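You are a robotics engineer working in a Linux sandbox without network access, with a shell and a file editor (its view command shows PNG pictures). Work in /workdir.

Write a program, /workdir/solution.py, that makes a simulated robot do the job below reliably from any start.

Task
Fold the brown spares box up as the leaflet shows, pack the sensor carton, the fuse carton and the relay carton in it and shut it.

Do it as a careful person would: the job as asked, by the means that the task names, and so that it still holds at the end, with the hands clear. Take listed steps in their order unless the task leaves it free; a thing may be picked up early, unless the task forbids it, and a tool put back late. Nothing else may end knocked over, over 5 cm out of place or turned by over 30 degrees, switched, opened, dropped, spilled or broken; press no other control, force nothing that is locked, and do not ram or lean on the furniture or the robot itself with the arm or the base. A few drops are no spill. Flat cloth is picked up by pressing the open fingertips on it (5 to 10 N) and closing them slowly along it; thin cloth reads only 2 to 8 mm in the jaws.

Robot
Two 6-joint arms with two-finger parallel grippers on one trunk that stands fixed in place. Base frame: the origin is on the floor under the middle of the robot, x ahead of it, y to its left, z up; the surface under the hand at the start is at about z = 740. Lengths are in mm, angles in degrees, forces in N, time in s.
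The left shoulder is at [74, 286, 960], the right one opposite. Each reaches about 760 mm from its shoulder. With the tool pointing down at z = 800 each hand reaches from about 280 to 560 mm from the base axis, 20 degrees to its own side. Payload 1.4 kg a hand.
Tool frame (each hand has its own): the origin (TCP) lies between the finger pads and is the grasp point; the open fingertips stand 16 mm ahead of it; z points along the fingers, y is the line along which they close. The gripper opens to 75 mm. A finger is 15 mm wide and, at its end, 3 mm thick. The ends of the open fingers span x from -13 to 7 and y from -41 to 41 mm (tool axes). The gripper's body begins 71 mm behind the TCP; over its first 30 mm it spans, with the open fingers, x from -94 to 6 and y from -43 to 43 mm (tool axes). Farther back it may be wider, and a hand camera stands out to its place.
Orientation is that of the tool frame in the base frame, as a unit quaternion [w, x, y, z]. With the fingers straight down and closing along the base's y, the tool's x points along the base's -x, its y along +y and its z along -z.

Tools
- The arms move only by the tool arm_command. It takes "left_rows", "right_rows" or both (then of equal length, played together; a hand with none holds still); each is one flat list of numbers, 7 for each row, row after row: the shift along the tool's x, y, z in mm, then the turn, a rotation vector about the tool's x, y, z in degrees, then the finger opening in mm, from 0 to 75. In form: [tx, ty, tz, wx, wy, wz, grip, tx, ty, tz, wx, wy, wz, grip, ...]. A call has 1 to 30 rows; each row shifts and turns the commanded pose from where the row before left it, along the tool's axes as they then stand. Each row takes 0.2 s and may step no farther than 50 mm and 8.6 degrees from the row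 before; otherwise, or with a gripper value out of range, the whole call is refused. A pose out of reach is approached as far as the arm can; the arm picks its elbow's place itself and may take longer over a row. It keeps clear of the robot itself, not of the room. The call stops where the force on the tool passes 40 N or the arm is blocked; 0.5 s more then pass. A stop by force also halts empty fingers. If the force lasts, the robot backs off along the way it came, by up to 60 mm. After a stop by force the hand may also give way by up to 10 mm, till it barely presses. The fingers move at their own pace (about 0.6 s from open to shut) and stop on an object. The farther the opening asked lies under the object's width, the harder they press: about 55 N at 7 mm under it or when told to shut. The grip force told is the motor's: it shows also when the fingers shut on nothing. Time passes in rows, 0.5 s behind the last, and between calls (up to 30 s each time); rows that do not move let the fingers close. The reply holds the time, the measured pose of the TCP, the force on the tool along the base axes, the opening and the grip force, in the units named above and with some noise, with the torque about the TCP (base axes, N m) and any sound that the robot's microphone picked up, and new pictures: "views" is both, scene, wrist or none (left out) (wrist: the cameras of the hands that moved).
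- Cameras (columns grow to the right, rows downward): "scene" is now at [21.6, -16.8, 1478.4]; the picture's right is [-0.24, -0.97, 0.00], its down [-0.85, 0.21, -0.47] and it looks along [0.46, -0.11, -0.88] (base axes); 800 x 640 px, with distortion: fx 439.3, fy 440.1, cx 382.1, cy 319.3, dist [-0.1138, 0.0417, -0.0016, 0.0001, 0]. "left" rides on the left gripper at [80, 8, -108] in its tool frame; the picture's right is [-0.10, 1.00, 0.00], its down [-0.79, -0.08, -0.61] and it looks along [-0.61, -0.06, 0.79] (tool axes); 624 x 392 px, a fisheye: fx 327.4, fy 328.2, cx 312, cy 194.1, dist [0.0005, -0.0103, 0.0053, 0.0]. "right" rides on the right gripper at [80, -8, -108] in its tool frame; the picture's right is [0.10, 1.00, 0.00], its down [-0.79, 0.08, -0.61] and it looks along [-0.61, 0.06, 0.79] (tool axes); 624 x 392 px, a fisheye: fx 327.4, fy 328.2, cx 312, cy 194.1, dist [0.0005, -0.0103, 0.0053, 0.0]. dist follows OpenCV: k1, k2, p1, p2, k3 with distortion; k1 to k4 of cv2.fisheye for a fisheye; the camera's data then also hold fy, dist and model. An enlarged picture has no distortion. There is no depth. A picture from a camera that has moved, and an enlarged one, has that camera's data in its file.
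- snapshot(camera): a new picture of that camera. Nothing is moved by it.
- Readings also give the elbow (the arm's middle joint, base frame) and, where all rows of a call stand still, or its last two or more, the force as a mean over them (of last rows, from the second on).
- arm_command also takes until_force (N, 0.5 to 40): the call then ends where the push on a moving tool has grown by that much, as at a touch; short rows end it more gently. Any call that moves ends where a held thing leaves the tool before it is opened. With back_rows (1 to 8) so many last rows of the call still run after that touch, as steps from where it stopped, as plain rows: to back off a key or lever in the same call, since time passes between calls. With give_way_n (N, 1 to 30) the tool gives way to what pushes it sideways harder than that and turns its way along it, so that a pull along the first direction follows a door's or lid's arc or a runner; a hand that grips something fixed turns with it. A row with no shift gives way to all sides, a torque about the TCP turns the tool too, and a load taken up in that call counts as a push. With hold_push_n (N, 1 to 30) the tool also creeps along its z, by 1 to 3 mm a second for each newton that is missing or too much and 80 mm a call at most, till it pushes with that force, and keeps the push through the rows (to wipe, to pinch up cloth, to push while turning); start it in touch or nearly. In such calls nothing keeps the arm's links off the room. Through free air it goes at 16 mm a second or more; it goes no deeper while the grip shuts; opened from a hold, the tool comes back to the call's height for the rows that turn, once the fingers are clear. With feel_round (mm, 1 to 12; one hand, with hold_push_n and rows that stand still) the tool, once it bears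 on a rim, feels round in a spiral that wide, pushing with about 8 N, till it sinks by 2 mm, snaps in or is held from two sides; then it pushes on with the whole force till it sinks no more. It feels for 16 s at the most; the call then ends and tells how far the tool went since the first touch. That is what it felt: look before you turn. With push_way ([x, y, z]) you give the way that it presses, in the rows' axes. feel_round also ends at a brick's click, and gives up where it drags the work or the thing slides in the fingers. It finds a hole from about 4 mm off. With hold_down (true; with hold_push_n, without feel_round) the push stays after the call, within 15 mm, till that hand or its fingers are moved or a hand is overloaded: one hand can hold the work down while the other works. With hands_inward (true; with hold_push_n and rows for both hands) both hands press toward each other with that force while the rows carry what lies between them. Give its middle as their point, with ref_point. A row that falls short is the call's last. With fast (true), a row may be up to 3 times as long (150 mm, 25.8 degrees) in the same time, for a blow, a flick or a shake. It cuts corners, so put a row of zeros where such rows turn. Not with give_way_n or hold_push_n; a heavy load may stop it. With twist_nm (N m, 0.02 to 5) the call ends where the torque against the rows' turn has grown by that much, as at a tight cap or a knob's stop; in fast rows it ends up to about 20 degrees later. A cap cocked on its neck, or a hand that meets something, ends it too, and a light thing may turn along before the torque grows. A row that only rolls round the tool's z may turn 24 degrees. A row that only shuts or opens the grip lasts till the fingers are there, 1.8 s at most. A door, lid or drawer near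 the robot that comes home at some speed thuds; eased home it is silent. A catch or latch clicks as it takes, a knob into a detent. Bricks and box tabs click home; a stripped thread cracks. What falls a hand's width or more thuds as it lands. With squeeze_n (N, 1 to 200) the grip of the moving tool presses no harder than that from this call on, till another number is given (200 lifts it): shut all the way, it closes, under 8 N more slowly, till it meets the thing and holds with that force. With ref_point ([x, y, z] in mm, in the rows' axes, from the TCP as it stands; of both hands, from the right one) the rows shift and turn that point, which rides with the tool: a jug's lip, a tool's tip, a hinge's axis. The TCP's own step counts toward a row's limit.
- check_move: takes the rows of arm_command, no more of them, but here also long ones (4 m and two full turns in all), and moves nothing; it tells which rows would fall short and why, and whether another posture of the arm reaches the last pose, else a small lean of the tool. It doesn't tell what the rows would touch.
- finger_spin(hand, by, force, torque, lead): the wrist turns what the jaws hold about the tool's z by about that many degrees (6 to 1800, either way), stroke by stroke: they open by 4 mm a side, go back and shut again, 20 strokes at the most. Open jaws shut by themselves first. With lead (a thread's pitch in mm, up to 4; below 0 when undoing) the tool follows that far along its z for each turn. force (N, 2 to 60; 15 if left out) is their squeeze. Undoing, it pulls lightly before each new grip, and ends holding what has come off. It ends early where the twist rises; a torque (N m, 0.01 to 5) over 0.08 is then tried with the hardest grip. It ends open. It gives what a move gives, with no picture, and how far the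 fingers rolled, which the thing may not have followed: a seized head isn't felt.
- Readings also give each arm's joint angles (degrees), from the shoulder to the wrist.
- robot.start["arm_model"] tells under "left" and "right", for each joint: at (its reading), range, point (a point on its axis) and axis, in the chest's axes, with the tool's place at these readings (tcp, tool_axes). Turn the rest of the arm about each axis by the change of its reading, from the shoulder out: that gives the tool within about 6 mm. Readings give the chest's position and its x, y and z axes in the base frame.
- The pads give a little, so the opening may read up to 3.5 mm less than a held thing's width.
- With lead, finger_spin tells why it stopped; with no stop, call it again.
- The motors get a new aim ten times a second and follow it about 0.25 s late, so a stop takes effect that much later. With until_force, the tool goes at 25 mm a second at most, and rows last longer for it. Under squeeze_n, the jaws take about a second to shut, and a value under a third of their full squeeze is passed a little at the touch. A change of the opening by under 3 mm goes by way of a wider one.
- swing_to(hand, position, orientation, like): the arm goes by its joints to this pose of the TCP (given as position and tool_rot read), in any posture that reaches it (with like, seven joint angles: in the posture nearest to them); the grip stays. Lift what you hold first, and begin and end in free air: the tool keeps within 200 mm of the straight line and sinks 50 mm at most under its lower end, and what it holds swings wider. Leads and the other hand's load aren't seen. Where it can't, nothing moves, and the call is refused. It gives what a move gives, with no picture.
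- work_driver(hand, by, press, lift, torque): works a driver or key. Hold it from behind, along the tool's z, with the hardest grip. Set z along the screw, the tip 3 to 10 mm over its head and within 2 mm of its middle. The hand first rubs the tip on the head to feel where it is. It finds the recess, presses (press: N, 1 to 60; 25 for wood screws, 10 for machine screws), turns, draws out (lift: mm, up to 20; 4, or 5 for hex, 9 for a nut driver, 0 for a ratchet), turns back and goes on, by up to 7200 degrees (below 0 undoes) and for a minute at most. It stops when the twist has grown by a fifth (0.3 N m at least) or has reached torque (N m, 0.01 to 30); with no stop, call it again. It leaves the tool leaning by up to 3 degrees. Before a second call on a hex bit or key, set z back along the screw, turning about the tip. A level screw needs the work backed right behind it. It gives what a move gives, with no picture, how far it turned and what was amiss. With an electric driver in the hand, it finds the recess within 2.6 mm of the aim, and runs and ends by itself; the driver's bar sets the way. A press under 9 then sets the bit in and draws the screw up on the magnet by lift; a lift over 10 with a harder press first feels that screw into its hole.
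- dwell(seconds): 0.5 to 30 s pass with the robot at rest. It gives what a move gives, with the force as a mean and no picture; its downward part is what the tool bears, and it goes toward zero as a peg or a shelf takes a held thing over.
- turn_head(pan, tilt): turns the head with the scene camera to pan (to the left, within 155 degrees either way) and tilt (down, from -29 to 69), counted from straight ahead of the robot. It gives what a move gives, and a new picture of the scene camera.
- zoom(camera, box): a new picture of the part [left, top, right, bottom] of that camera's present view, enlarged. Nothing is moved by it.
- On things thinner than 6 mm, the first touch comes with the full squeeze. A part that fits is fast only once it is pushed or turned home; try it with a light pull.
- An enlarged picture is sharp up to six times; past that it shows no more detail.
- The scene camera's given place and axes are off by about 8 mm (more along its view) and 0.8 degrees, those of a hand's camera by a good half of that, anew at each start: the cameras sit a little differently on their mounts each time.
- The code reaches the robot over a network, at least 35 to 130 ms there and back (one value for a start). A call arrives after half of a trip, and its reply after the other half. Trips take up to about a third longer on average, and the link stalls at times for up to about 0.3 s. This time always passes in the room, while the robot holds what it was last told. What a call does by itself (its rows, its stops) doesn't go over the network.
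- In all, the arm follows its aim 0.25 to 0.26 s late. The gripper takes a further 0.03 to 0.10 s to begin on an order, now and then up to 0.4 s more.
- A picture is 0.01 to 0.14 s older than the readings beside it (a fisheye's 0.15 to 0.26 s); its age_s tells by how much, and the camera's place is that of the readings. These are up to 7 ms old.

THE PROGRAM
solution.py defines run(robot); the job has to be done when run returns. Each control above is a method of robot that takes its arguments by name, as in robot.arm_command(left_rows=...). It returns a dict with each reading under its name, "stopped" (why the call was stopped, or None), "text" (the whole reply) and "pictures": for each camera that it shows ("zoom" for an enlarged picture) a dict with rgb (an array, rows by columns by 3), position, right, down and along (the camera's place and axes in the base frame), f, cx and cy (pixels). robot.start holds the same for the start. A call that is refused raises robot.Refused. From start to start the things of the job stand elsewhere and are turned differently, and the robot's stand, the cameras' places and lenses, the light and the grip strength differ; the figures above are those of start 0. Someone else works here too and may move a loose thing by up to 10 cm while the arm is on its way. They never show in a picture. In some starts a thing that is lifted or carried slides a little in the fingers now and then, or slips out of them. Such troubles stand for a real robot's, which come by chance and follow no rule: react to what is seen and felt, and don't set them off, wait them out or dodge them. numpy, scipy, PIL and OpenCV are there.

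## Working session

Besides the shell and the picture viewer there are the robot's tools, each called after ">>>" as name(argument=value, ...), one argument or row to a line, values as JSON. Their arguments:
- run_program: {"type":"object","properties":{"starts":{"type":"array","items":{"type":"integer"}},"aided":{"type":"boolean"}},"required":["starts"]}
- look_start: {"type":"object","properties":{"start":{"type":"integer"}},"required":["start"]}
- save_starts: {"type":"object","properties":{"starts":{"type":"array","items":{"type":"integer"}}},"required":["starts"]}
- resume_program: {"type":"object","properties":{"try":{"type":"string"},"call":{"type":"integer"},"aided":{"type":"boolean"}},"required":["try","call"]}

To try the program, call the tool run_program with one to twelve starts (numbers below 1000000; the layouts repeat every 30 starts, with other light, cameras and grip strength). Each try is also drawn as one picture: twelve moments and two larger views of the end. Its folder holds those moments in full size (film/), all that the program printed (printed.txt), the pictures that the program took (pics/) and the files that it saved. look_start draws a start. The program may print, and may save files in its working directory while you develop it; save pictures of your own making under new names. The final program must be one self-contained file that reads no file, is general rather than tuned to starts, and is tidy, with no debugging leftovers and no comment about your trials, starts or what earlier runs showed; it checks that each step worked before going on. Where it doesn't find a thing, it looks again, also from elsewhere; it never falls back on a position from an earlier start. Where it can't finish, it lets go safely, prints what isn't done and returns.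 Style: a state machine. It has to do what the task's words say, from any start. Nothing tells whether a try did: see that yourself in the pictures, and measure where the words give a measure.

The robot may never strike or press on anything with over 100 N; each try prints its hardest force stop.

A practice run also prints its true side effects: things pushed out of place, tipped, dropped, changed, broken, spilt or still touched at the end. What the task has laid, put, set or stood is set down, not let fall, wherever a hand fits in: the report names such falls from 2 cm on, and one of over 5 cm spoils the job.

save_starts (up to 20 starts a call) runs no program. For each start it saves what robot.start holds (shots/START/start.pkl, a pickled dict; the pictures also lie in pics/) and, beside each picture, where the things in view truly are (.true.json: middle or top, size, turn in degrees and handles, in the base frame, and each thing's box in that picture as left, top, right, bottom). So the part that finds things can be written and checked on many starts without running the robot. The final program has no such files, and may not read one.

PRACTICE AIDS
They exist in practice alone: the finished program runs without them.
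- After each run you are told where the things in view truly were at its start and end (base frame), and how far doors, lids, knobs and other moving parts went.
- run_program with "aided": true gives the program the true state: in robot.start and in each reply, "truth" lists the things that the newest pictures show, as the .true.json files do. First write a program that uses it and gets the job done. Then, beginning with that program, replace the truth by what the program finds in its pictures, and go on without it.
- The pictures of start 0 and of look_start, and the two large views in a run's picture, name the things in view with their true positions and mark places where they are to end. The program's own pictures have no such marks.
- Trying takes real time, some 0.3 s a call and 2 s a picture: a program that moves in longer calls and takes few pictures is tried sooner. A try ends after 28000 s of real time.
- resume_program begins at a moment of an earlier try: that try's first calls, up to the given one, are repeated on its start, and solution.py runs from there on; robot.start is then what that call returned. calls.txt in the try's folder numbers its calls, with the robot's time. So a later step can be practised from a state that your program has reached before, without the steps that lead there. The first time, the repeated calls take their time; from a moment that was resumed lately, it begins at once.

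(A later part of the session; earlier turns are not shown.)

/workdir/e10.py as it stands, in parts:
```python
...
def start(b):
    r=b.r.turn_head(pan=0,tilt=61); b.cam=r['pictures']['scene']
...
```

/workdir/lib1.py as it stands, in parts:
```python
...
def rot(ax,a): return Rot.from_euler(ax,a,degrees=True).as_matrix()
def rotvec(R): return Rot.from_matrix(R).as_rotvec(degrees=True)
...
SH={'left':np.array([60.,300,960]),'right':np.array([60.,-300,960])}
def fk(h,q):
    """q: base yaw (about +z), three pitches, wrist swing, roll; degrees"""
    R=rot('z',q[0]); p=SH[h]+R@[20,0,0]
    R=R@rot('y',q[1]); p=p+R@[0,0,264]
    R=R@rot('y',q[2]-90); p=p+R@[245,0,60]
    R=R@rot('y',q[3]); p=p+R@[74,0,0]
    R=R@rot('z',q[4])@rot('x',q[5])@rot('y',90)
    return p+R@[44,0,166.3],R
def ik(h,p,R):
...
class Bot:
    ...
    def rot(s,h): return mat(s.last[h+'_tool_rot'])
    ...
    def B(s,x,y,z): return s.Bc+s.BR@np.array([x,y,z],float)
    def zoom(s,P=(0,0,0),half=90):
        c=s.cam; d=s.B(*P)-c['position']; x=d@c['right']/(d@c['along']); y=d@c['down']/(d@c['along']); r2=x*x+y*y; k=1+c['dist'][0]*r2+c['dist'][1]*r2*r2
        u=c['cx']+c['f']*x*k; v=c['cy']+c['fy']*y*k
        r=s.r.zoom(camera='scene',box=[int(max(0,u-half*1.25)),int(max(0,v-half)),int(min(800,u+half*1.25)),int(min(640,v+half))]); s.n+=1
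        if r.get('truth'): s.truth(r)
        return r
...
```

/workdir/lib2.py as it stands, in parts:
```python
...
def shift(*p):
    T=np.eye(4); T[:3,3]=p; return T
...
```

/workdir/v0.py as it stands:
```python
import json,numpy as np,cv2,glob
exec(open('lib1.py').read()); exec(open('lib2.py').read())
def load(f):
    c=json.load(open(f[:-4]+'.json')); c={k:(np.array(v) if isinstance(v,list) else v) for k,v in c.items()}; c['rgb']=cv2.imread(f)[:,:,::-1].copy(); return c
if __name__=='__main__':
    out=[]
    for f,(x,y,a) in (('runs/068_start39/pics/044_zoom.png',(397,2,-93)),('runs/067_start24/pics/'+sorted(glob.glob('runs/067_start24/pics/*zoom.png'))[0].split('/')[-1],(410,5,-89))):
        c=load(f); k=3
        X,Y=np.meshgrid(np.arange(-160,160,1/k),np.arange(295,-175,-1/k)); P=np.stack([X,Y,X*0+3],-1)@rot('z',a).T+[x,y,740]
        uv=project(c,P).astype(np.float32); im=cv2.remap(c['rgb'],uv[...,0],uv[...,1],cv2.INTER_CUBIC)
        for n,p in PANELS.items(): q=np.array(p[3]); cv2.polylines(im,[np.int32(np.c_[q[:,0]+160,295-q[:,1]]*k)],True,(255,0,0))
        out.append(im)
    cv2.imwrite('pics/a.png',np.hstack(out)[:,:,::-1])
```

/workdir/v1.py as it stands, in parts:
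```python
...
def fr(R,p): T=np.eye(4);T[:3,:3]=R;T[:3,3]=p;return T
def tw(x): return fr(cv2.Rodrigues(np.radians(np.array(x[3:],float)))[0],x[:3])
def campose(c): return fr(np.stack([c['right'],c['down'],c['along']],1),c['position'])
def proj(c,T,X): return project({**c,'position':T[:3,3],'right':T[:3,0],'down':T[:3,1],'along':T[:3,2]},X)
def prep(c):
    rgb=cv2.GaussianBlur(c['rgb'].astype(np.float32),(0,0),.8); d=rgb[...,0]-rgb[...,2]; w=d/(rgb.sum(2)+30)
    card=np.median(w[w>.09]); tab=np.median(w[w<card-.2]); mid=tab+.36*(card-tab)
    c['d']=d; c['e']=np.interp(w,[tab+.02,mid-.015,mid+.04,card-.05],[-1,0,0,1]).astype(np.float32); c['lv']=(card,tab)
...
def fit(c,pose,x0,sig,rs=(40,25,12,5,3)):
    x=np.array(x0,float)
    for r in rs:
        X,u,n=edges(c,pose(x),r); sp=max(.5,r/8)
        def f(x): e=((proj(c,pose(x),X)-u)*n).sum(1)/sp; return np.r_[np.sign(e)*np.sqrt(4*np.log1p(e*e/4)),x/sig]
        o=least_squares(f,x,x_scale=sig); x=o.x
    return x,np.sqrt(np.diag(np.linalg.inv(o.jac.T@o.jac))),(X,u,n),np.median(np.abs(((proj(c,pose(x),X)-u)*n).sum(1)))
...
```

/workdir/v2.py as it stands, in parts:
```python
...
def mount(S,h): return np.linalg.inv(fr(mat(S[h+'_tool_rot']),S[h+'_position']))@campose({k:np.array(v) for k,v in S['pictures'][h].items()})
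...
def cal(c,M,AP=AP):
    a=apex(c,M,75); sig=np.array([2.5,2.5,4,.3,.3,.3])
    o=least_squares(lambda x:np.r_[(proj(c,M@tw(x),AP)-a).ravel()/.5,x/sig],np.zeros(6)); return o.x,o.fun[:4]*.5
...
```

```bash
cd /workdir && cat > v3.py <<'EOF'
from v2 import *
AP=np.array([[6.3,39.45,15],[6.3,-39.45,15]])
MM={}
for h in SH:
    M=np.mean([mount(pickle.load(open(f'shots/{st}/start.pkl','rb')),h) for st in range(30)],0); u,_,v=np.linalg.svd(M[:3,:3]); M[:3,:3]=u@v; MM[h]=M
def grav(h,q):
    def U(q):
        R=rot('z',q[0])@rot('y',q[1]); e=R@[0,0,.264]; R=R@rot('y',q[2]-90); w=e+R@[.245,0,.06]; R=R@rot('y',q[3]); k=w+R@[.074,0,0]; R=R@rot('z',q[4]); g=k+R@[.05,0,0]
        return 9.8*(1.2*e[2]/2+.9*(e+w)[2]/2+.8*k[2]+.7*g[2])
    return np.array([-(U(q+np.eye(6)[j]*.01)-U(q))/np.radians(.01) for j in range(6)])
if __name__=='__main__':
  with np.printoptions(precision=4): print(MM)
  for st,(bx,by,ba) in ((9,(399,0,-93)),(24,(410,5,-89)),(26,(410,7,-91))):
    R=f'runs/067_start{st}/pics/'; B=np.linalg.inv(fr(rot('z',ba),[bx,by,740])); z=sorted(glob.glob(R+'*zoom.png'))[0]; n0=int(z[-12:-9])-3
    for h in SH:
        M=MM[h]; M1=M@tw(cal(load(R+f'000_{h}.png'),M,AP)[0]); print(st,h)
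        for f in [f for f in sorted(glob.glob(R+f'*{h}.png')) if int(f.split('/')[-1][:3])>=n0][:11]:
            c=load(f); prep(c); tool=campose(c)@np.linalg.inv(M); q=ik(h,tool[:3,3],tool[:3,:3])
            T=lambda x:B@fr(*fk(h,q+x)[::-1]); pose=lambda x:T(x)@M1
            x,s,E,m=fit(c,pose,np.zeros(6),np.array([1.5,1.5,1.5,2,2,2.])); t0=(T(x*0)@[0,0,16,1])[:3]
            print(f[-14:-4].split('/')[-1][:3],t0.round(),'d',(T(x)@[0,0,16,1])[:3]-t0,'dq',x,'g',grav(h,q)[1:5],round(m,2))
EOF
python3 v3.py
```

```text
{'left': array([[  -0.0979,   -0.7871,   -0.6089,   79.7633],
       [   0.9952,   -0.0775,   -0.0598,    7.8118],
       [  -0.0001,   -0.6119,    0.791 , -108.1783],
       [   0.    ,    0.    ,    0.    ,    1.    ]]), 'right': array([[   0.097 ,   -0.787 ,   -0.6092,   79.7625],
       [   0.9953,    0.0766,    0.0596,   -7.8161],
       [  -0.0002,   -0.6121,    0.7908, -107.7805],
       [   0.    ,    0.    ,    0.    ,    1.    ]])}
9 left
020 [-152.   23.   70.] d [-2.3 -0.7 -1.7] dq [ 0.9  1.6 -2.1  2.5 -1.2 -0.2] g [8.6 4.6 0.3 0. ] 0.14
021 [-177.   59.  127.] d [-0.7  4.7 -0.2] dq [ 0.7  2.2 -3.3  2.  -1.3 -0.5] g [10.3  4.8  0.   0.1] 0.16
024 [-148.   34.   25.] d [-5.3 -2.9  1.7] dq [ 1.2  1.8 -3.1  4.2 -1.4 -0. ] g [10.2  4.4  0.   0. ] 0.13
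027 [-154.    8.   39.] d [-0.9  0.3  4.9] dq [ 0.7  1.1 -1.9  3.  -1.4 -1. ] g [ 9.4  3.6 -0.   0.3] 0.13
030 [-108.    6.   38.] d [-4.3 -0.   3.7] dq [ 1.2  1.7 -3.1  4.4 -1.4  0. ] g [9.4 4.  0.1 0.2] 0.14
032 [-135.   88.   39.] d [-6.5 -3.8  0.6] dq [ 1.2  1.7 -3.1  4.4 -1.4 -0.2] g [10.6  4.7  0.3  0. ] 0.15
035 [-137.  -93.   39.] d [-11.7  -3.   -1.7] dq [ 2.4  1.8 -2.6  5.  -1.4  1.2] g [5.8 3.5 0.1 0. ] 0.15
038 [-147.   85.   88.] d [-2.9  0.8 -1.3] dq [ 0.7  3.3 -5.5  3.9 -1.1  0.9] g [11.8  4.6 -0.2  0.2] 0.19
041 [-311.  -17.  204.] d [ 3.2  2.9 -2. ] dq [ 0.6  1.8 -1.7  1.1 -2.  -0.5] g [6.5 5.1 0.3 0.1] 0.11
044 [-102.   43.   74.] d [-5.5  2.1 -9.9] dq [ 1.5  1.5 -1.5  2.2 -2.3  1. ] g [ 7.4  4.2  0.9 -0.1] 0.19
047 [-306.    6.  132.] d [ 3.1  4.  -1.2] dq [ 0.3  1.4 -1.6  0.6 -1.4 -1.5] g [7.1 4.9 0.3 0.1] 0.12
9 right
020 [149.  38.  69.] d [ 7.5 -9.7 12.4] dq [-0.8 -4.8  4.5 -1.2  0.3  1.1] g [ 8.5  4.6  0.3 -0. ] 0.11
021 [176.  60. 128.] d [10.4 -4.4  9.1] dq [-1.5 -3.9  4.2 -1.9  0.2  0.3] g [ 9.6  4.8  0.1 -0.1] 0.16
024 [149.  34.  27.] d [ 9.2 -9.2 16.5] dq [-0.8 -4.4  3.7  0.5 -0.2  1. ] g [ 9.7  4.2  0.1 -0. ] 0.11
027 [153.   8.  41.] d [ 14.8 -11.8   3.1] dq [-2.4 -1.6  2.6  1.8  0.4 -2.3] g [ 8.6  3.4  0.1 -0.3] 0.1
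030 [110.   6.  39.] d [ 15.4 -10.9  10.3] dq [-2.  -3.8  4.   0.7  0.4 -0.5] g [ 8.8  3.9  0.2 -0.2] 0.1
032 [136.  89.  41.] d [  9.4 -14.8  13.8] dq [-0.8 -5.4  6.2 -1.3  0.3  1.5] g [10.1  4.6  0.3 -0. ] 0.13
035 [137. -92.  40.] d [ 8.7  5.7 16.6] dq [-1.5 -2.5 -1.5  4.3 -0.9  0.9] g [5.7 3.5 0.1 0. ] 0.11
038 [147.  81.  94.] d [19.4  0.7  0.5] dq [-1.9 -1.8  2.7 -0.5 -1.2 -3.3] g [11.2  4.6 -0.2 -0.2] 0.15
041 [105.  45.  83.] d [  8.7 -18.    7.7] dq [ 0.5 -5.2  5.5 -1.   0.3  2.2] g [7.3 4.3 0.9 0.1] 0.12
044 [316. -24. 205.] d [15.  -1.3 11.4] dq [-3.2 -2.1 -0.3  0.8  0.8 -1.3] g [ 5.5  5.1  0.3 -0.1] 0.1
047 [ 195. -163.   64.] d [11.4  4.2 16.3] dq [-4.  -5.9 -1.3  6.5  1.  -1.6] g [ 1.6  4.2  0.5 -0. ] 0.09
24 left
010 [-145.   22.   68.] d [-3.1 -0.8 -0.7] dq [ 0.2  1.2 -1.9  2.5  0.3  0.3] g [8.6 4.6 0.3 0. ] 0.14
011 [-176.   61.  129.] d [-0.8  3.4 -1.7] dq [ 0.1  1.6 -2.3  1.3  0.1  0. ] g [10.1  4.8  0.1  0.1] 0.17
014 [-148.   34.   24.] d [-4.3 -0.6  1.2] dq [ 0.5  1.3 -2.4  3.  -0.1  0.4] g [10.1  4.3  0.1  0. ] 0.13
017 [-153.   11.   38.] d [ 1.7 -1.4 -1.6] dq [-0.1  1.1 -1.2  1.5 -0.2 -0.8] g [9.2 3.6 0.  0.3] 0.11
020 [-110.    6.   39.] d [-4.  -1.   0.2] dq [ 0.5  1.3 -2.4  3.5 -0.1  0.5] g [9.2 4.  0.2 0.2] 0.16
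022 [-136.   90.   39.] d [-6.2 -5.   0.5] dq [ 0.5  0.9 -1.9  3.5  0.1  0. ] g [10.5  4.7  0.3  0. ] 0.16
025 [-138.  -92.   38.] d [-10.4  -2.1  -2.1] dq [ 1.5  0.9 -1.   2.8 -0.3  1.3] g [5.9 3.5 0.1 0. ] 0.1
028 [-149.   84.   89.] d [ 0.3 -0.3 -0.3] dq [-0.5  1.1 -2.4  2.   0.9  2.7] g [11.8  4.6 -0.2  0.2] 0.15
031 [-317.  -21.  204.] d [ 1.1  1.4 -3. ] dq [ 0.1  1.  -0.5  0.2 -0.6  0. ] g [6.2 5.1 0.2 0.1] 0.11
034 [-107.   42.   72.] d [-5.8 -0.3 -4.5] dq [ 0.6  0.7 -0.9  2.  -0.4  0.9] g [ 7.5  4.3  0.9 -0.1] 0.17
037 [-311.   -3.  130.] d [ 0.8 -1.6 -1.6] dq [ 0.1  1.  -0.9  1.2 -0.3 -0.1] g [6.8 4.8 0.3 0.1] 0.12
24 right
010 [157.  16.  70.] d [ 3.9  1.4 -2.9] dq [-1.1  1.9 -2.3  2.2  1.9 -3. ] g [ 8.5  4.6  0.3 -0. ] 0.12
011 [179.  59. 130.] d [ 1.2  6.7 -2.1] dq [-0.7  2.9 -4.3  2.3  1.7 -2.6] g [10.4  4.9  0.1 -0.1] 0.18
014 [148.  35.  27.] d [ 4.7  1.6 -1.3] dq [-1.2  2.1 -3.1  2.8  1.9 -3. ] g [10.3  4.4  0.1 -0. ] 0.14
017 [156.   9.  41.] d [1.6 0.6 1.5] dq [-0.6  1.8 -2.6  3.5  1.7 -2.4] g [ 9.4  3.7  0.  -0.3] 0.14
020 [110.   6.  37.] d [ 5.2 -0.8  1.6] dq [-1.1  1.9 -3.1  4.5  1.8 -3.2] g [ 9.5  4.1  0.2 -0.2] 0.14
022 [136.  88.  40.] d [ 6.9 -2.7 -0.7] dq [-1.2  1.9 -3.2  4.   1.8 -2.7] g [10.7  4.8  0.3 -0. ] 0.15
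025 [138. -93.  41.] d [ 9.8 -2.9 -3.2] dq [-2.2  1.3 -1.5  3.7  1.6 -3.8] g [ 6.   3.6  0.1 -0. ] 0.12
028 [148.  82.  90.] d [ 3.4 -2.3 -0.7] dq [-0.4  3.5 -6.3  5.4  0.6 -4.3] g [11.9  4.6 -0.2 -0.2] 0.21
031 [105.  42.  74.] d [ 5.5  3.1 -8.1] dq [-1.7  1.1 -1.2  1.7  3.4 -3.7] g [7.6 4.3 0.9 0.1] 0.14
034 [315. -21. 205.] d [-1.   7.6 -2.9] dq [-0.6  2.5 -2.3  1.   2.  -2.5] g [ 6.5  5.1  0.3 -0.1] 0.13
037 [ 202. -170.   59.] d [ 4.6  2.2 -5.3] dq [-3.8  2.7 -0.9  0.5  2.6 -5.4] g [ 1.7  4.1  0.4 -0. ] 0.1
26 left
012 [-145.   16.   68.] d [-0.6  2.  -1.1] dq [-1.1  0.3 -0.6  0.2  2.6  0.2] g [8.6 4.6 0.3 0. ] 0.13
013 [-179.   61.  134.] d [-0.   8.1 -5.1] dq [-0.8  0.4 -0.3 -1.8  2.3  0.1] g [10.4  4.9  0.1  0.1] 0.15
016 [-149.   33.   26.] d [-2.6  0.3  1.1] dq [-0.7  0.5 -1.3  1.5  2.2  0.5] g [10.2  4.4  0.   0. ] 0.11
019 [-155.    8.   40.] d [ 1.  -2.3 -3.5] dq [-0.9  0.  -0.5  0.9  2.2 -0.1] g [ 9.4  3.6 -0.   0.3] 0.09
021 [-110.    6.   39.] d [-1.3 -0.5 -3.1] dq [-0.6  0.3 -0.7  0.9  2.   0.4] g [9.4 4.1 0.2 0.2] 0.14
024 [-136.   87.   40.] d [-3.4 -3.3  0.7] dq [-0.6 -0.2 -0.2  1.3  2.4  0.1] g [10.7  4.8  0.3  0. ] 0.12
026 [-137.  -95.   39.] d [-8.6 -1.4  4.8] dq [-0.3  0.1 -1.3  3.7  2.4  0.3] g [5.8 3.5 0.1 0. ] 0.11
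029 [-148.   75.   94.] d [ 0.3  3.1 -6.7] dq [-0.9  0.8 -1.2 -0.4  2.2  1.2] g [11.8  4.6 -0.2  0.2] 0.14
032 [-312.  -19.  205.] d [-0.1  6.3 -1.3] dq [-0.9  0.3  0.  -1.4  1.4  0.3] g [6.5 5.1 0.3 0.1] 0.1
035 [-102.   43.   75.] d [-2.5 -1.1  0.5] dq [-0.6  0.2 -0.   0.2  1.8  1.3] g [ 7.5  4.2  1.  -0.1] 0.13
038 [-308.    5.  133.] d [2.9 6.4 0.5] dq [-1.4 -0.3  0.5 -2.   2.  -1. ] g [7.  4.9 0.3 0.1] 0.1
26 right
012 [157.  23.  68.] d [ 3.2  1.7 -3. ] dq [ 0.4  1.2 -1.5  1.2 -1.8 -1.4] g [ 8.6  4.6  0.3 -0. ] 0.09
013 [177.  60. 126.] d [ 0.7  3.8 -5.5] dq [ 0.6  1.5 -1.9  0.6 -1.6 -1.2] g [10.2  4.8  0.1 -0.1] 0.15
016 [149.  33.  24.] d [ 5.5 -0.5 -0. ] dq [ 0.1  1.3 -2.4  2.9 -1.6 -1.5] g [10.2  4.3  0.1 -0. ] 0.09
019 [153.   9.  40.] d [ 0.4 -1.1 -3.9] dq [ 0.6  0.7 -1.4  1.9 -1.7 -0.8] g [ 9.2  3.6  0.1 -0.3] 0.11
021 [109.   7.  40.] d [ 4.5 -0.1 -4.4] dq [ 0.1  1.2 -1.9  2.5 -1.6 -1.4] g [ 9.3  4.1  0.2 -0.2] 0.12
024 [136.  86.  40.] d [ 6.2 -2.2 -1.3] dq [ 0.1  1.1 -2.2  3.  -1.7 -1.3] g [10.5  4.7  0.3 -0. ] 0.11
026 [137. -94.  39.] d [ 7.6  2.  -5. ] dq [-0.7  1.8 -1.   1.5 -1.1 -2.1] g [ 6.   3.6  0.1 -0. ] 0.1
029 [147.  82.  93.] d [ 0.7  4.1 -6.3] dq [ 0.5  2.5 -4.3  1.8 -1.5 -2. ] g [11.8  4.6 -0.2 -0.2] 0.15
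032 [109.  45.  74.] d [ 4.5  2.8 -2.2] dq [-0.1  1.1 -1.2  1.2 -0.9 -2.6] g [7.7 4.3 0.9 0.1] 0.14
035 [317. -25. 201.] d [-0.5  3.3 -2.6] dq [ 0.8  1.  -0.6 -0.1 -1.  -1. ] g [ 6.2  5.   0.2 -0.1] 0.1
038 [ 192. -168.   60.] d [ 6.8  4.7 -4.5] dq [-1.6  2.8 -0.9  0.2 -0.6 -2.9] g [ 2.   4.1  0.5 -0. ] 0.09
```

```bash
cd /workdir && cat > v4.py <<'EOF'
from v3 import *
Dd=[]
for st,(bx,by,ba) in ((9,(399,0,-93)),(24,(410,5,-89)),(26,(410,7,-91))):
    R=f'runs/067_start{st}/pics/'; B=np.linalg.inv(fr(rot('z',ba),[bx,by,740])); z=sorted(glob.glob(R+'*zoom.png'))[0]; n0=int(z[-12:-9])-2
    for h in SH:
        M=MM[h]; x,r=cal(load(R+f'{n0:03d}_{h}.png'),M,AP); print(st,h,x,r,cal(load(R+f'000_{h}.png'),M,AP)[0]); M1=M@tw(x); V=[]
        for f in [f for f in sorted(glob.glob(R+f'*{h}.png')) if int(f.split('/')[-1][:3])>=n0][:9]:
            c=load(f); prep(c); tool=campose(c)@np.linalg.inv(M); q=ik(h,tool[:3,3],tool[:3,:3]); tip=(tool@[0,0,16,1])[:3]
            T=lambda x:shift(*tip)@tw(x)@shift(*-tip)@tool
            x,s,(X,u,n),m=fit(c,lambda x:B@T(x)@M1,np.zeros(6),np.array([12,12,12,4,4,4.]))
            f_=lambda x:((proj(c,B@T(x)@M1,X)-u)*n).sum(1)/.5; J=np.stack([(f_(x+e*.01)-f_(x))/.01 for e in np.eye(6)],1)
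            C=np.linalg.inv(J.T@J+1e-4*np.eye(6))*2+np.diag([.5,.5,.5,.15,.15,.15])**2
            dq=q-ik(h,tool[:3,3]+[0,0,10*np.sign(828-tip[2])],tool[:3,:3])
            V.append((q,x,np.linalg.cholesky(np.linalg.inv(C)).T,np.clip(dq/.12,-1,1),grav(h,q),(B@[*tip,1])[:3]))
        Dd.append((st,h,V))
pickle.dump(Dd,open('/tmp/Dd.pkl','wb'))
EOF
python3 v4.py; cat > v5.py <<'EOF'
from v1 import *
Dd=pickle.load(open('/tmp/Dd.pkl','rb'))
def pred(h,q,dq,t):
    p,R=fk(h,q); p1,R1=fk(h,q+dq); return np.r_[p1+16*R1[:,2]-p-16*R[:,2]+t,rotvec(R1@R.T)]
Js=[[np.stack([pred(h,v[0],e*.1,0)/.1 for e in np.eye(6)],1) for v in V] for st,h,V in Dd]
def res(x,show=False):
    sag,bd,bg=x[:6],x[6:12],x[12:18]; o=[x[:18]/2]
    for k,(st,h,V) in enumerate(Dd):
        y=x[18+9*k:27+9*k]; o.append(y/np.r_[[2]*6,[15]*3])
        if show: print(st,h,y)
        for i,(q,m,W,d,g,tip) in enumerate(V):
            if i==6: continue
            e=Js[k][i]@(y[:6]+sag*g-bd*d+bg*np.tanh(g/.15)*[0,0,0,1,1,1])+np.r_[y[6:],0,0,0]-m; o.append(W@e)
            if show: print('   ',tip.round(),e,round(np.linalg.norm(W@e),1),d)
    return np.concatenate(o)
o=least_squares(res,np.zeros(18+54),loss='soft_l1'); res(o.x,1)
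with np.printoptions(precision=2): print(o.x[:18].reshape(3,6),o.cost)
EOF
python3 v5.py
```

```text
9 left [ 0.4  2.4  3.5 -0.1  0.1 -0.3] [-0.  -0.3  0.1  0.3] [ 0.5  2.3  3.3 -0.1  0.1 -0.3]
9 right [-0.9  0.4 -9.   0.  -0.  -0.1] [ 0.1 -0.1 -0.1  0.1] [ 3.5 -0.2  9.2  0.   0.3 -1. ]
24 left [ 1.   0.7  5.7 -0.   0.   0.2] [-0.   0.2  0.1 -0.2] [ 1.   0.6  5.6 -0.   0.   0.1]
24 right [ 0.4 -0.5 -9.6  0.  -0.   0.2] [ 0.1  0.2 -0.1 -0.2] [ 0.3 -0.5 -9.8  0.  -0.   0.2]
26 left [ 0.5 -1.3 -5.3  0.1 -0.   0.2] [ 0.1  0.1 -0.1 -0.2] [ 0.5 -1.4 -4.8  0.1  0.   0.1]
26 right [-0.9  0.8  1.  -0.  -0.1  0.3] [-0.   0.3  0.  -0.3] [-1.   0.7  1.6 -0.  -0.1  0.2]
9 left [ 1.2 -1.1  2.3  2.1 -1.8  0.  11.1 -3.4 -4.8]
    [-177.   59.  127.] [ 1.4  1.1 -0.  -0.1  0.3 -0. ] 3.2 [ 0. -1. -1.  1.  0.  0.]
    [-148.   34.   25.] [-0.4 -1.5 -1.3 -0.5 -0.  -0.1] 3.3 [ 0.  1.  1. -1.  0.  0.]
    [-154.    8.   39.] [-0.9 -0.5 -1.4 -0.3 -0.2  0.1] 1.8 [ 0.  1.  1. -1.  0.  0.]
    [-108.    6.   38.] [-2.4 -0.5 -2.3 -0.1  0.1  0. ] 4.0 [ 0.  1.  1. -1.  0.  0.]
    [-135.   88.   39.] [ 0.8 -1.4 -0.4 -0.1  0.1 -0.4] 3.5 [ 0.  1.  1. -1.  0.  0.]
    [-137.  -93.   39.] [-3.1 -2.3 -5.3 -1.1 -0.6  0. ] 5.6 [ 0.  1.  1. -1.  0.  0.]
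    [-311.  -17.  204.] [-0.1  1.1 -0.9  0.5  0.1  0.2] 4.5 [ 0. -1. -1.  1.  0.  0.]
    [-102.   43.   74.] [ 0.9  0.8  0.  -0.4  0.1  0.3] 4.1 [ 0.  1.  1. -1.  0.  0.]
9 right [-0.1 -0.9  2.2 -1.6 -0.   0.9 -1.8 -0.7 -1. ]
    [176.  60. 128.] [ 1.1 -0.6  0.6 -0.   0.1 -0.1] 2.3 [ 0. -1. -1.  1.  0.  0.]
    [149.  34.  27.] [-1.5  0.8 -0.4  0.3 -0.1  0.1] 2.9 [ 0.  1.  1. -1.  0.  0.]
    [153.   8.  41.] [-1.8  0.9 -1.5  0.2 -0.  -0.5] 2.4 [ 0.  1.  1. -1.  0.  0.]
    [110.   6.  39.] [-2.2  0.2 -0.9 -0.1 -0.  -0.2] 3.0 [ 0.  1.  1. -1.  0.  0.]
    [136.  89.  41.] [ 0.6  1.  -0.6  0.1 -0.2  0.3] 2.8 [ 0.  1.  1. -1.  0.  0.]
    [137. -92.  40.] [-0.4  1.1 -3.2  1.1  0.4  0.4] 5.4 [ 0.  1.  1. -1.  0.  0.]
    [105.  45.  83.] [ 1.4 -1.5 -0.5  0.2 -0.  -0.1] 3.3 [ 0.  1.  1. -1.  0.  0.]
    [316. -24. 205.] [ 0.1 -0.4  0.2 -0.1  0.3  0. ] 2.1 [ 0. -1. -1.  1.  0.  0.]
24 left [ 0.7 -1.5  2.4  1.7 -0.4  0.5  8.9 -3.8 -5.9]
    [-176.   61.  129.] [ 1.1  1.   0.6 -0.  -0.   0. ] 2.8 [ 0. -1. -1.  1.  0.  0.]
    [-148.   34.   24.] [-3.6 -0.2 -1.  -0.2  0.3  0.1] 4.7 [ 0.  1.  1. -1.  0.  0.]
    [-153.   11.   38.] [-1.6  2.4  2.6  0.3 -0.   0. ] 1.7 [ 0.  1.  1. -1.  0.  0.]
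    [-110.    6.   39.] [-2.5 -0.3 -1.3 -0.  -0.   0.1] 3.4 [ 0.  1.  1. -1.  0.  0.]
    [-136.   90.   39.] [ 1.8 -1.5 -0.  -0.2 -0.2 -0.5] 4.5 [ 0.  1.  1. -1.  0.  0.]
    [-138.  -92.   38.] [-0.7 -0.1  0.8  0.3 -0.2 -0.2] 2.5 [ 0.  1.  1. -1.  0.  0.]
    [-317.  -21.  204.] [ 0.1  0.2  0.7  0.6 -0.   0.1] 3.5 [ 0. -1. -1.  1.  0.  0.]
    [-107.   42.   72.] [ 1.6  0.2 -1.4 -0.4  0.1  0. ] 3.3 [ 0.  1.  1. -1.  0.  0.]
24 right [-0.4 -1.   2.3  1.5  2.  -2.4 12.3 -1.8 -4.2]
    [179.  59. 130.] [ 0.4 -1.   0.6 -0.   0.1 -0. ] 2.1 [ 0. -1. -1.  1.  0.  0.]
    [148.  35.  27.] [-4.5 -0.1  0.5 -0.   0.6 -0.1] 6.7 [ 0.  1.  1. -1.  0.  0.]
    [156.   9.  41.] [-1.3  1.  -0.8  0.3 -0.1 -0.2] 1.5 [ 0.  1.  1. -1.  0.  0.]
    [110.   6.  37.] [-1.6 -0.  -0.4 -0.2  0.1 -0.1] 2.6 [ 0.  1.  1. -1.  0.  0.]
    [136.  88.  40.] [0.5 2.  0.1 0.1 0.1 0.4] 4.5 [ 0.  1.  1. -1.  0.  0.]
    [138. -93.  41.] [-3.1  2.5 -7.9  1.6 -0.5  0.2] 4.9 [ 0.  1.  1. -1.  0.  0.]
    [105.  42.  74.] [ 0.4 -0.6 -0.4  0.2 -0.1 -0.3] 2.6 [ 0.  1.  1. -1.  0.  0.]
    [315. -21. 205.] [-0.1 -0.3 -0.2 -0.1 -0.1 -0.1] 1.3 [ 0. -1. -1.  1.  0.  0.]
26 left [-0.2 -1.7  3.5 -0.7  1.7  0.8  7.5 -5.3 -2.7]
    [-179.   61.  134.] [-0.4  0.1  0.6 -0.   0.8 -0.2] 4.8 [ 0. -1. -1.  1.  0.  0.]
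    [-149.   33.   26.] [-1.1 -0.5 -1.8 -0.4  0.1  0.1] 2.1 [ 0.  1.  1. -1.  0.  0.]
    [-155.    8.   40.] [-1.1 -0.4 -0.7 -0.1 -0.4  0.1] 2.2 [ 0.  1.  1. -1.  0.  0.]
    [-110.    6.   39.] [-2.6  0.1 -1.9 -0.   0.3  0.1] 5.0 [ 0.  1.  1. -1.  0.  0.]
    [-136.   87.   40.] [ 2.7 -1.7 -0.9 -0.3  0.  -0.4] 4.7 [ 0.  1.  1. -1.  0.  0.]
    [-137.  -95.   39.] [-0.4 -2.  -8.2 -1.8 -0.8 -0.4] 8.7 [ 0.  1.  1. -1.  0.  0.]
    [-312.  -19.  205.] [-0.3  0.4 -1.3  0.6  0.2  0.2] 5.2 [ 0. -1. -1.  1.  0.  0.]
    [-102.   43.   75.] [ 1.2  1.1 -0.1 -0.7  0.   0.4] 5.3 [ 0.  1.  1. -1.  0.  0.]
26 right [-0.4 -1.4  2.3  1.5 -1.2 -2.3  9.   7.6 -6.8]
    [177.  60. 126.] [ 2.1 -1.7  1.3  0.  -0.1 -0. ] 5.3 [ 0. -1. -1.  1.  0.  0.]
    [149.  33.  24.] [-1.2  0.7 -1.6  0.5  0.1 -0.1] 2.3 [ 0.  1.  1. -1.  0.  0.]
    [153.   9.  40.] [-1.2  1.3 -2.7  0.3 -0.  -0.3] 2.2 [ 0.  1.  1. -1.  0.  0.]
    [109.   7.  40.] [-1.5  0.3  0.4 -0.2  0.1  0. ] 2.1 [ 0.  1.  1. -1.  0.  0.]
    [136.  86.  40.] [ 1.2  1.1 -0.   0.2  0.   0.4] 3.4 [ 0.  1.  1. -1.  0.  0.]
    [137. -94.  39.] [ 0.   0.9  1.2 -0.  -0.2  0.3] 3.2 [ 0.  1.  1. -1.  0.  0.]
    [109.  45.  74.] [ 0.7 -1.  -1.4  0.1  0.3 -0.5] 5.2 [ 0.  1.  1. -1.  0.  0.]
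    [317. -25. 201.] [ 0.2 -1.2 -0.5 -0.7 -0.  -0.1] 5.1 [ 0. -1. -1.  1.  0.  0.]
[[ 0.    0.04 -0.37 -1.14 -1.85 -0.  ]
 [-0.    0.33 -0.29  0.74  0.    0.  ]
 [-0.   -0.   -0.    0.77  0.89 -0.  ]] 203.6159028108453
```

```bash
cd /workdir && cat runs/*/printed.txt | grep '!' | sed 's/[0-9.]\+/N/g' | sort | uniq -c | sort -rn | cut -c1-330 | head -30; grep -l check_move runs/*/calls.txt; grep '!' runs/067_start9/printed.txt | cut -c1-330; python3 -c "
import pickle; d=pickle.load(open('shots/9/start.pkl','rb')); print([k for k in d]); print({k:(v if k!='rgb' else 0) for k,v in d['pictures']['scene'].items()})"
```

```text
     12    ! right hand out of reach, approached as far as the arm can: row N (row N: the arm would meet the robot's body; short by N mm and N degrees)
      9    ! right joints allow a turn about the tool's z of: [N, -N]
      8    ! stopped in row N (left hand): the force on the tool passed its limit at N N (the readings are from after the stop); the commanded pose is now the measured one
      7    ! stopped in row N (right hand): the force on the tool passed its limit at N N (the readings are from after the stop); the commanded pose is now the measured one
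      6    ! left hand out of reach, approached as far as the arm can: row N (row N: the arm would meet the robot's body; short by N mm and N degrees)
      4    ! right hand out of reach, approached as far as the arm can: row N (row N: joint N at its end (N is at the shoulder); short by N mm and N degrees)
      3    ! left hand out of reach, approached as far as the arm can: row N (row N: joint N at its end (N is at the shoulder); short by N mm and N degrees)
      2    ! stopped in row N (left hand): the arm was blocked (hand on something outside); the commanded pose is now the measured one
      2    ! right hand out of reach, approached as far as the arm can: row N (row N: the arm would meet the other arm; short by N mm and N degrees)
      2    ! heard: click, click
      1    ! the right forearm leant on something, up to N N
      1    ! the left forearm leant on something, up to N N
      1    ! stopped in row N (right hand): the arm was blocked (forearm on something outside); the commanded pose is now the measured one
      1    ! stopped in row N (left hand): the arm was blocked; the commanded pose is now the measured one
      1    ! right hand out of reach, approached as far as the arm can: row N (row N: the arm can't take that pose from this posture; short by N mm and N degrees)
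      1    ! left joints allow a turn about the tool's z of: [N, -N]
      1    ! hardest press of base, trunk or arm so far: N N
   ! left hand out of reach, approached as far as the arm can: row 18 (row 18: joint 4 at its end (1 is at the shoulder); short by 7.0 mm and 3.0 degrees)
   ! right hand out of reach, approached as far as the arm can: row 15 (row 15: the arm would meet the robot's body; short by 12.0 mm and 4.0 degrees)
   ! left hand out of reach, approached as far as the arm can: row 16 (row 16: the arm would meet the robot's body; short by 4.0 mm and 1.0 degrees)
   ! left hand out of reach, approached as far as the arm can: row 1 (row 1: the arm would meet the robot's body; short by 23.0 mm and 2.0 degrees)
   ! stopped in row 14 (left hand): the force on the tool passed its limit at 48 N (the readings are from after the stop); the commanded pose is now the measured one
['stopped', 'text', 't', 'left_position', 'left_tool_rot', 'left_force', 'left_torque', 'left_grip_width', 'left_gripper_force', 'left_joint angles', 'left_elbow', 'right_position', 'right_tool_rot', 'right_force', 'right_torque', 'right_grip_width', 'right_gripper_force', 'right_joint angles', 'right_elbow', 'chest position', 'chest axes', 'head pan, tilt', 'pictures', 'arm_model']
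{'position': array([  20.8,    5.1, 1476. ]), 'right': array([ 0.0763, -0.9971,  0.    ]), 'down': array([-0.8937, -0.0684, -0.4434]), 'along': array([ 0.4421,  0.0338, -0.8963]), 'f': 374.0, 'cx': 382.1, 'cy': 319.3, 'fy': 374.6, 'dist': array([-1.138e-01,  4.170e-02, -1.600e-03,  1.000e-04,  0.000e+00]), 'model': 'radial', 'age_s': 0.022, 'rgb': 0}
```

```bash
cd /workdir && sed -n '/^def tuck/,/^def turn/p' runs/062_start9/solution.py; cut -c1-150 runs/062_start9/printed.txt; cut -c1-150 runs/064_start9/printed.txt | head -50;  cut -c1-150 runs/066_start9/printed.txt; grep -B3 -A1 blocked runs/*/printed.txt | cut -c1-200 | tail -30
```

```text
       BW=14 FW=89 IW=91 LBE=92 LLW=1 LS=90 RBE=85 RLW=1 RS=91 WT=88 box [362, -1, 741] -93 tilt 0
== wing_r
119 120    t347.0 r tip [ 85.2 185.7  16.4] err [-7.8 -2.3 10.4] F [11.8 -8.1  4.5] g 0.0
       BW=14 IW=91 LBE=92 LLW=2 LS=90 RBE=85 RLW=126 RS=91 WT=88 box [360, -3, 759] -91 tilt 14
120 strad  t351.0 r tip [ 84.5 182.7  10.8] err [ 0.6 -1.4 -2.4] F [ 2.  -2.3 22.5] g 74.0
       BW=14 IW=91 LBE=92 LLW=2 LS=90 RBE=85 RLW=66 RS=91 WT=88 box [360, -3, 759] -91 tilt 14
121 close  t354.4 r tip [ 68.  178.9   1.2] err [ 6.6 -7.6 -5.6] F [ 2.5 -1.7 20. ] g 27.6
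       BW=14 IW=91 LBE=92 LLW=2 LS=90 RBE=85 RLW=153 RS=91 WT=88 box [360, -3, 759] -91 tilt 14
122 flat   t355.8 r tip [ 59.2 201.4  17.6] err [-2.8 13.8 13.5] F [-0.5  1.  25.5] g 27.3
       BW=14 IW=91 LBE=92 LLW=2 LS=90 RBE=85 RLW=171 RS=91 WT=88 box [360, -3, 759] -91 tilt 14
       BW=14 IW=91 LBE=92 LLW=2 LS=90 RBE=85 RLW=99 RS=91 WT=88 box [358, -3, 741] -91 tilt 0
== wing_l
129 120    t381.3 l tip [-64.  189.   14.2] err [29.   1.   8.2] F [-9.2 -6.6  4. ] g 0.0
       BW=13 FW=89 LBE=92 LLW=167 LS=90 RBE=85 RLW=99 RS=91 WT=88 box [356, 0, 758] -93 tilt 14
130 strad  t385.3 l tip [-85.2 176.3  12.8] err [-1.3 -7.7 -0.4] F [-2.7 -5.1 25.1] g 74.4
       BW=13 FW=89 LBE=92 LLW=90 LS=90 RBE=85 RLW=99 RS=91 WT=88 box [356, 0, 758] -93 tilt 14
131 close  t388.8 l tip [-55.6 182.1   7.9] err [ 5.8 -4.5  1.1] F [-0.7 -1.  24.4] g 28.2
       BW=13 FW=89 LBE=92 LLW=137 LS=90 RBE=85 RLW=99 RS=91 WT=88 box [356, 0, 758] -93 tilt 14
132 flat   t390.3 l tip [-73.4 164.2 -12.2] err [-11.4 -23.5 -16.4] F [ 2.5  2.3 20.1] g 28.1
       BW=13 FW=89 LBE=92 LLW=153 LS=90 RBE=85 RLW=99 RS=91 WT=88 box [356, 0, 758] -93 tilt 14
       BW=14 IW=91 LBE=92 LLW=90 LS=90 RBE=85 RLW=99 RS=91 WT=88 box [354, 0, 741] -92 tilt 0
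== shove
       BW=14 FW=89 IW=92 LBE=92 LLW=90 LS=90 RBE=85 RS=91 WT=87 box [406, 2, 741] -92 tilt 0
== lift
141 under  t420.5 l tip [-64.7 -66.5  42.2] err [3.3 1.5 1.2] F [-3.6 -0.1 17.1] g 0.0
141 under  t420.5 r tip [ 89.5 166.4  13.7] err [  7.5 -44.7   0.3] F [ 0.1  3.2 -0.6] g 0.0
       BW=14 FW=89 IW=92 LBE=92 LS=90 RBE=85 RLW=99 RS=91 WT=87 box [407, 2, 741] -92 tilt 0
143 up     t430.8 r tip [76.2 -9.6 94.9] err [ 4.2  2.9 -1.8] F [ 1.4  4.7 -0.8] g 0.0
       BW=19 FW=89 IW=89 LBE=92 LS=92 RBE=86 RFE=90 RLW=99 RS=91 WT=90 box [348, -1, 809] -123 tilt 35
145 rest   t434.9 l tip [-68.9 -75.4  33. ] err [-0.9 -7.4 -8. ] F [-1.3 -0.9 13.6] g 0.0
145 rest   t434.9 r tip [132.1 130.8 132.8] err [2.1 1.  5.3] F [ -0.3 -11.8  -0.1] g 0.0
       BW=18 FW=89 IW=89 LBE=92 LS=92 RBE=86 RLW=99 RS=91 WT=90 box [350, 0, 813] -122 tilt 36
== flap
   LIMIT right [  9.4  67.6  13.8  88.1  39.1 -69.2]
   LIMIT right [ 10.   67.5  13.8  88.8  39.  -74.5]
   LIMIT right [ 10.1  69.4  13.8  92.3  40.  -74.4]
   LIMIT right [ 10.1  71.3  13.8  95.8  41.  -74.4]
   LIMIT right [ 10.2  73.3  13.8  99.4  42.  -74.5]
   LIMIT right [ 10.3  75.4  13.8 103.   43.1 -74.8]
   LIMIT right [ 10.3  77.5  13.8 106.6  44.1 -75.2]
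   LIMIT right [ 10.4  79.6  13.8 110.3  45.1 -75.7]
   LIMIT right [ 10.5  81.8  13.8 114.1  46.  -76.4]
   LIMIT right [ 10.6  84.   13.8 117.9  46.9 -77.2]
   LIMIT right [ 10.7  86.2  13.8 121.8  47.8 -78.2]
   LIMIT right [ 10.9  88.4  13.8 125.9  48.6 -79.3]
   LIMIT right [ 11.   90.7  13.8 130.   49.3 -80.6]
   LIMIT right [ 11.2  93.   13.8 134.2  50.  -82. ]
   LIMIT right [ 11.4  95.2  13.8 138.6  50.6 -83.6]
   LIMIT right [ 12.8  95.7  13.8 137.4  51.9 -82.7]
   LIMIT right [ 12.8  95.7  13.8 137.4  51.9 -82.7]
   LIMIT right [ 12.8  95.7  13.8 137.4  51.9 -82.7]
   LIMIT right [ 12.8  95.7  13.8 137.4  51.9 -82.7]
   LIMIT right [ 12.8  95.7  13.8 137.4  51.9 -82.7]
   LIMIT right [ 12.8  95.7  13.8 137.4  51.9 -82.7]
   LIMIT right [ 12.8  95.7  13.8 137.4  51.9 -82.7]
   ! right hand out of reach, approached as far as the arm can: row 19 (row 19: joint 4 at its end (1 is at the shoulder); short by 9.0 mm and 3.0 deg
148 pinch  t443.2 r tip [112.  145.3 157.5] err [ 72.  -98.9 100.4] F [ 1.7 -4.7  1.3] g 0.0
       BW=17 FW=89 IW=89 LBE=92 LS=91 RBE=86 RLW=99 RS=91 WT=90 box [358, 1, 809] -116 tilt 34
   LIMIT right [ 12.9  94.8  13.8 134.3  51.6 -81.5]
   LIMIT right [ 12.9  93.9  13.8 131.2  51.3 -80.3]
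   LIMIT right [ 13.   93.1  13.8 128.1  50.9 -79.1]
   LIMIT right [ 13.1  92.2  13.8 125.   50.5 -78. ]
   LIMIT right [ 13.2  91.4  13.8 121.9  50.  -76.9]
   LIMIT right [ 13.3  90.7  13.8 118.9  49.5 -75.9]
   LIMIT right [ 13.5  89.9  13.8 115.8  49.  -74.9]
   LIMIT right [ 13.6  89.2  13.8 112.8  48.4 -73.9]
   LIMIT right [ 13.7  88.5  13.8 109.8  47.7 -73. ]
   LIMIT right [ 13.9  87.8  13.8 106.8  47.1 -72.2]
   LIMIT right [ 14.1  87.2  13.8 103.8  46.4 -71.4]
   LIMIT right [ 14.2  86.6  13.8 100.8  45.6 -70.7]
   LIMIT right [ 14.4  86.1  13.8  97.8  44.9 -70. ]
   LIMIT right [ 14.6  85.6  13.8  94.9  44.  -69.4]
   LIMIT right [ 14.8  85.1  13.8  91.9  43.2 -68.8]
   LIMIT right [ 15.1  84.7  13.8  89.   42.3 -68.3]
   ! right hand out of reach, approached as far as the arm can: row 18 (row 18: the arm can't take that pose from this posture; short by 3.0 mm and 3.
150 fold   t454.1 r tip [ 40.  323.  375.1] err [ -0.   92.5 366.2] F [-0.2 -1.7  0.9] g 0.0
       BW=13 FW=89 IW=89 L=-1 LBE=92 LLW=90 LS=91 RBE=86 RLW=99 RS=91 WT=90 box [374, 4, 781] -103 tilt 19
       BW=11 FW=89 IW=89 L=-2 LBE=92 LLW=90 LS=91 RBE=86 RLW=99 RS=91 WT=90 box [364, 12, 741] -103 tilt 0
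       BW=14 IW=91 LBE=92 LLW=90 LS=90 RBE=85 RLW=99 RS=91 WT=88 box [354, 0, 741] -92 tilt 0
== turn
       FW=89 RFE=90 box [392, 112, 741] 179 tilt 0
== flap
144 60     t429.1 l tip [ 68.4 -31.6   2.1] err [ 6.4 -8.6 -0.9] F [-6.3 -0.6 25.1] g 0.0
144 60     t429.1 r tip [104.9 -17.2  10.9] err [-1.1 -2.2 -6.1] F [ 7.6  4.8 -9. ] g 0.0
       LF=62 box [393, 108, 758] 179 tilt 13
145 90     t431.7 r tip [ 99.5 -18.   13.3] err [-0.5 -3.   4.3] F [11.3 -3.   1.2] g 0.0
       LF=95 box [393, 108, 758] 179 tilt 13
148 strad  t441.8 r tip [ 85.2 -18.1   2.2] err [-0.2 -2.9 -2.8] F [ 1.9  0.9 25.2] g 74.8
       LF=52 box [393, 108, 758] 179 tilt 13
149 close  t444.3 r tip [ 66.8 -17.   13. ] err [-3.  -1.3  1.2] F [ 6.1 -0.6 22.8] g 46.4
       LF=125 box [393, 108, 758] 179 tilt 13
150 flat   t446.3 r tip [ 62.1 -16.5   4.7] err [ 1.2 -1.3  0.1] F [-1.9  2.3 21.7] g 25.7
       LF=172 box [393, 108, 758] 179 tilt 13
151 held   t450.8 r tip [ 61.8 -16.6   4.7] err [ 0.9 -1.5  0.1] F [-2.2  2.3 22. ] g 26.3
       box [393, 108, 758] 179 tilt 13
       LF=100 box [393, 111, 741] 179 tilt 0
== lift
155 under  t460.9 l tip [-22.3 -20.2  -1.9] err [-2.3 -0.2 -4.9] F [ 0.6 -2.1 23.4] g 0.0
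155 under  t460.9 r tip [228.8  -1.8  18.8] err [-0.2 -1.8  1. ] F [ 1.6  4.2 -4. ] g 0.0
       IW=84 WT=95 box [393, 111, 741] 179 tilt 0
156 90     t467.2 r tip [ 70.9  -0.9 152.2] err [-3.6 -0.9  7.4] F [ 4.2 -5.5 -1. ] g 0.0
       BW=84 L=10 RBE=89 box [393, 111, 742] 179 tilt 0
157 up     t473.1 r tip [ 17.6   0.7 136.8] err [-0.8  0.7  6.4] F [ 8.6 -7.2 -1.1] g 0.0
       BW=91 L=30 box [393, 111, 742] 179 tilt 0
       BW=46 L=13 box [393, 111, 741] 179 tilt 0
== shove
       IW=86 RBE=86 WT=93 box [396, -12, 741] 179 tilt 0
       BW=14 FW=89 IW=91 LBE=92 LLW=90 LS=90 RBE=85 RS=91 WT=88 box [388, 112, 741] 180 tilt 0
== flap
144 60     t429.7 l tip [ 66.3 -31.3   1.8] err [ 4.3 -8.3 -1.2] F [-6.9  0.6 25.7] g 0.0
144 60     t429.7 r tip [104.9 -16.2  10.6] err [-1.1 -1.2 -6.4] F [  6.5   4.7 -10.1] g 0.0
       LF=62 box [389, 108, 758] 179 tilt 13
145 90     t432.4 r tip [ 99.1 -17.   13.1] err [-0.9 -2.   4.1] F [12.3 -3.6  0.7] g 0.0
       LF=96 box [389, 108, 758] 179 tilt 13
       LF=49 box [389, 110, 741] 179 tilt 0
== lift
150 under  t445.3 l tip [-13.  -21.7  -2. ] err [-1.  -1.7 -5. ] F [-3.1  1.2 22. ] g 0.0
150 under  t445.3 r tip [228.7  -1.3  17.5] err [-0.3 -1.3 -0.3] F [ 1.1  3.9 -3.2] g 0.0
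       box [389, 110, 741] 179 tilt 0
151 90     t451.8 r tip [ 71.6  -1.8 151.4] err [-2.9 -1.8  6.6] F [ 4.7 -6.  -1.6] g 0.0
       BW=84 L=10 RBE=89 box [389, 110, 741] 179 tilt 0
152 up     t456.7 r tip [ 41.7  -1.3 145.7] err [-0.2 -1.3  5.1] F [ 6.8 -6.  -0.9] g 0.0
       BW=91 L=17 box [389, 110, 741] 179 tilt 0
       BW=45 L=5 box [389, 110, 741] 179 tilt 0
== shove
       RBE=86 box [394, -10, 741] 180 tilt 0
== shut
161 hook   t479.4 l tip [-81.9  -1.9  -2.2] err [-1.9 -1.9 -2.2] F [-3.1  1.  13.2] g 0.0
161 hook   t479.4 r tip [228.7   2.3 113. ] err [3.1 2.3 4. ] F [ 0.7 -0.4  3.1] g 0.0
163 156    t490.1 r tip [14.  -3.5 72.3] err [-2.9 -3.5  4.2] F [-0.1  0.7  5. ] g 0.0
       BW=91 L=54 RBE=90 box [393, 3, 741] -180 tilt 0
== guide
165 over   t494.6 l tip [-51.   -2.4  73.7] err [ 2.1 -2.4 -2.3] F [0.3 1.  3.1] g 62.3
       L=71 box [393, 2, 741] -180 tilt 0
166 back   t498.5 l tip [-51.4  -1.7  72.6] err [ 1.7 -1.7 -3.4] F [-0.2 -0.2  3.5] g 62.4
166 back   t498.5 r tip [ 83.5 -12.8  -1.7] err [ 3.5 -0.8 -1.7] F [ 3.4 -3.  20.1] g 0.0
       box [393, 2, 741] -180 tilt 0
167 push   t503.3 l tip [-25.9  -6.2  59.7] err [14.8 -6.2 -4.6] F [-1.6  5.9 -0.4] g 37.6
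167 push   t503.3 r tip [ 80.2 -13.5  -0.4] err [ 0.2 -1.5 -0.4] F [13.1 -1.6 18.7] g 0.0
       BW=86 L=81 LF=93 box [392, -4, 741] -180 tilt 0
168 in     t505.9 l tip [-27.   -7.1  47.5] err [16.2 -7.1  1. ] F [-3.9  2.   2.5] g 37.4
168 in     t505.9 r tip [ 80.3 -13.3  -0.5] err [ 0.3 -1.3 -0.5] F [13.7 -2.2 18.5] g 0.0
       L=87 LF=98 box [392, -4, 741] -180 tilt 0
169 free   t508.0 l tip [-34.8  -5.3  48.5] err [11.9 -5.3  4. ] F [2.7 0.8 8.1] g 43.9
169 free   t508.0 r tip [ 83.6 -12.9  -1.5] err [ 3.6 -0.9 -1.5] F [ 2.  -0.1 19. ] g 0.0
       box [392, -3, 749] -180 tilt 6
170 down   t511.1 l tip [-43.6  -2.7  36.1] err [ 8.7 -2.7 -8.5] F [-0.5 -1.3 16.6] g 39.8
170 down   t511.1 r tip [ 83.5 -12.9  -1.5] err [ 3.5 -0.9 -1.5] F [ 3.8 -2.3 19. ] g 0.0
       L=96 LF=83 box [397, 13, 741] -179 tilt 0
None
171 off    t513.2 l tip [-43.6  -2.9  36.2] err [ 8.7 -2.9 -8.4] F [-0.4 -1.7 15.8] g 39.8
171 off    t513.2 r tip [118.7  -9.2  59.5] err [-1.3  2.8 -0.5] F [ 0.3 -1.  -2.9] g 0.0
       box [397, 13, 741] -179 tilt 0
       box [397, 14, 741] -179 tilt 0
runs/015_start23/printed.txt-       box [462.0, -41.0, 741.0] -90.0 tilt 0
runs/015_start23/printed.txt-3 hold   t9.8 l tip [61.2  6.3  4.5] err [ 1.2 -3.7  2.5] F [-2.7 -0.8 27.3] g 69.9
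runs/015_start23/printed.txt:   ! stopped in row 1 (left hand): the arm was blocked (hand on something outside); the commanded pose is now the measured one
runs/015_start23/printed.txt-4 in     t10.6 r tip [ 114.9 -124.6   40.9] err [0. 0. 0.] F [ 0.6 -0.  -0.6] g 0.0
--
runs/021_start21/printed.txt-12 130    t46.2 r tip [ 125.9 -215.9   12.2] err [32.7 -3.9  1.6] F [-1.4 -1.1  3.9] g 0.0
runs/021_start21/printed.txt-   ! the right forearm leant on something, up to 46 N
runs/021_start21/printed.txt-   ! hardest press of base, trunk or arm so far: 46 N
runs/021_start21/printed.txt:   ! stopped in row 7 (right hand): the arm was blocked (forearm on something outside); the commanded pose is now the measured one
runs/021_start21/printed.txt-13 rel    t48.2 r tip [ 129.1 -201.8   47.7] err [0. 0. 0.] F [1.5 3.5 4. ] g 40.0
--
runs/053_start9/printed.txt-106 under  t303.8 l tip [-14.8 164.3  41. ] err [ -4.8 -15.7  -4. ] F [-2.3 -2.9  0.7] g 0.0
runs/053_start9/printed.txt-106 under  t303.8 r tip [113.9 191.8   8.8] err [-2.1  3.8  3.8] F [ 0.6 -3.3  1.9] g 0.0
runs/053_start9/printed.txt-       BW=7 FW=89 LBE=73 LLW=1 LS=88 RBE=74 RLW=1 RS=90 WT=83 box [385, 9, 748] -89 tilt 5
runs/053_start9/printed.txt:   ! stopped in row 10 (left hand): the arm was blocked (hand on something outside); the commanded pose is now the measured one
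runs/053_start9/printed.txt-107 stop   t306.8 l tip [-17.5 160.6   3.9] err [0. 0. 0.] F [-1.3  0.8  2.8] g 0.0
--
runs/068_start39/printed.txt-       BW=14 box [362, 0, 741] -92 tilt 0
runs/068_start39/printed.txt-       box [362, 0, 741] -92 tilt 0
runs/068_start39/printed.txt-== wing_r
runs/068_start39/printed.txt:   ! stopped in row 11 (left hand): the arm was blocked; the commanded pose is now the measured one
runs/068_start39/printed.txt-141 stop   t383.1 l tip [ 12.7 173.7   6.2] err [0. 0. 0.] F [-0.2 -1.   3.6] g 0.0
```

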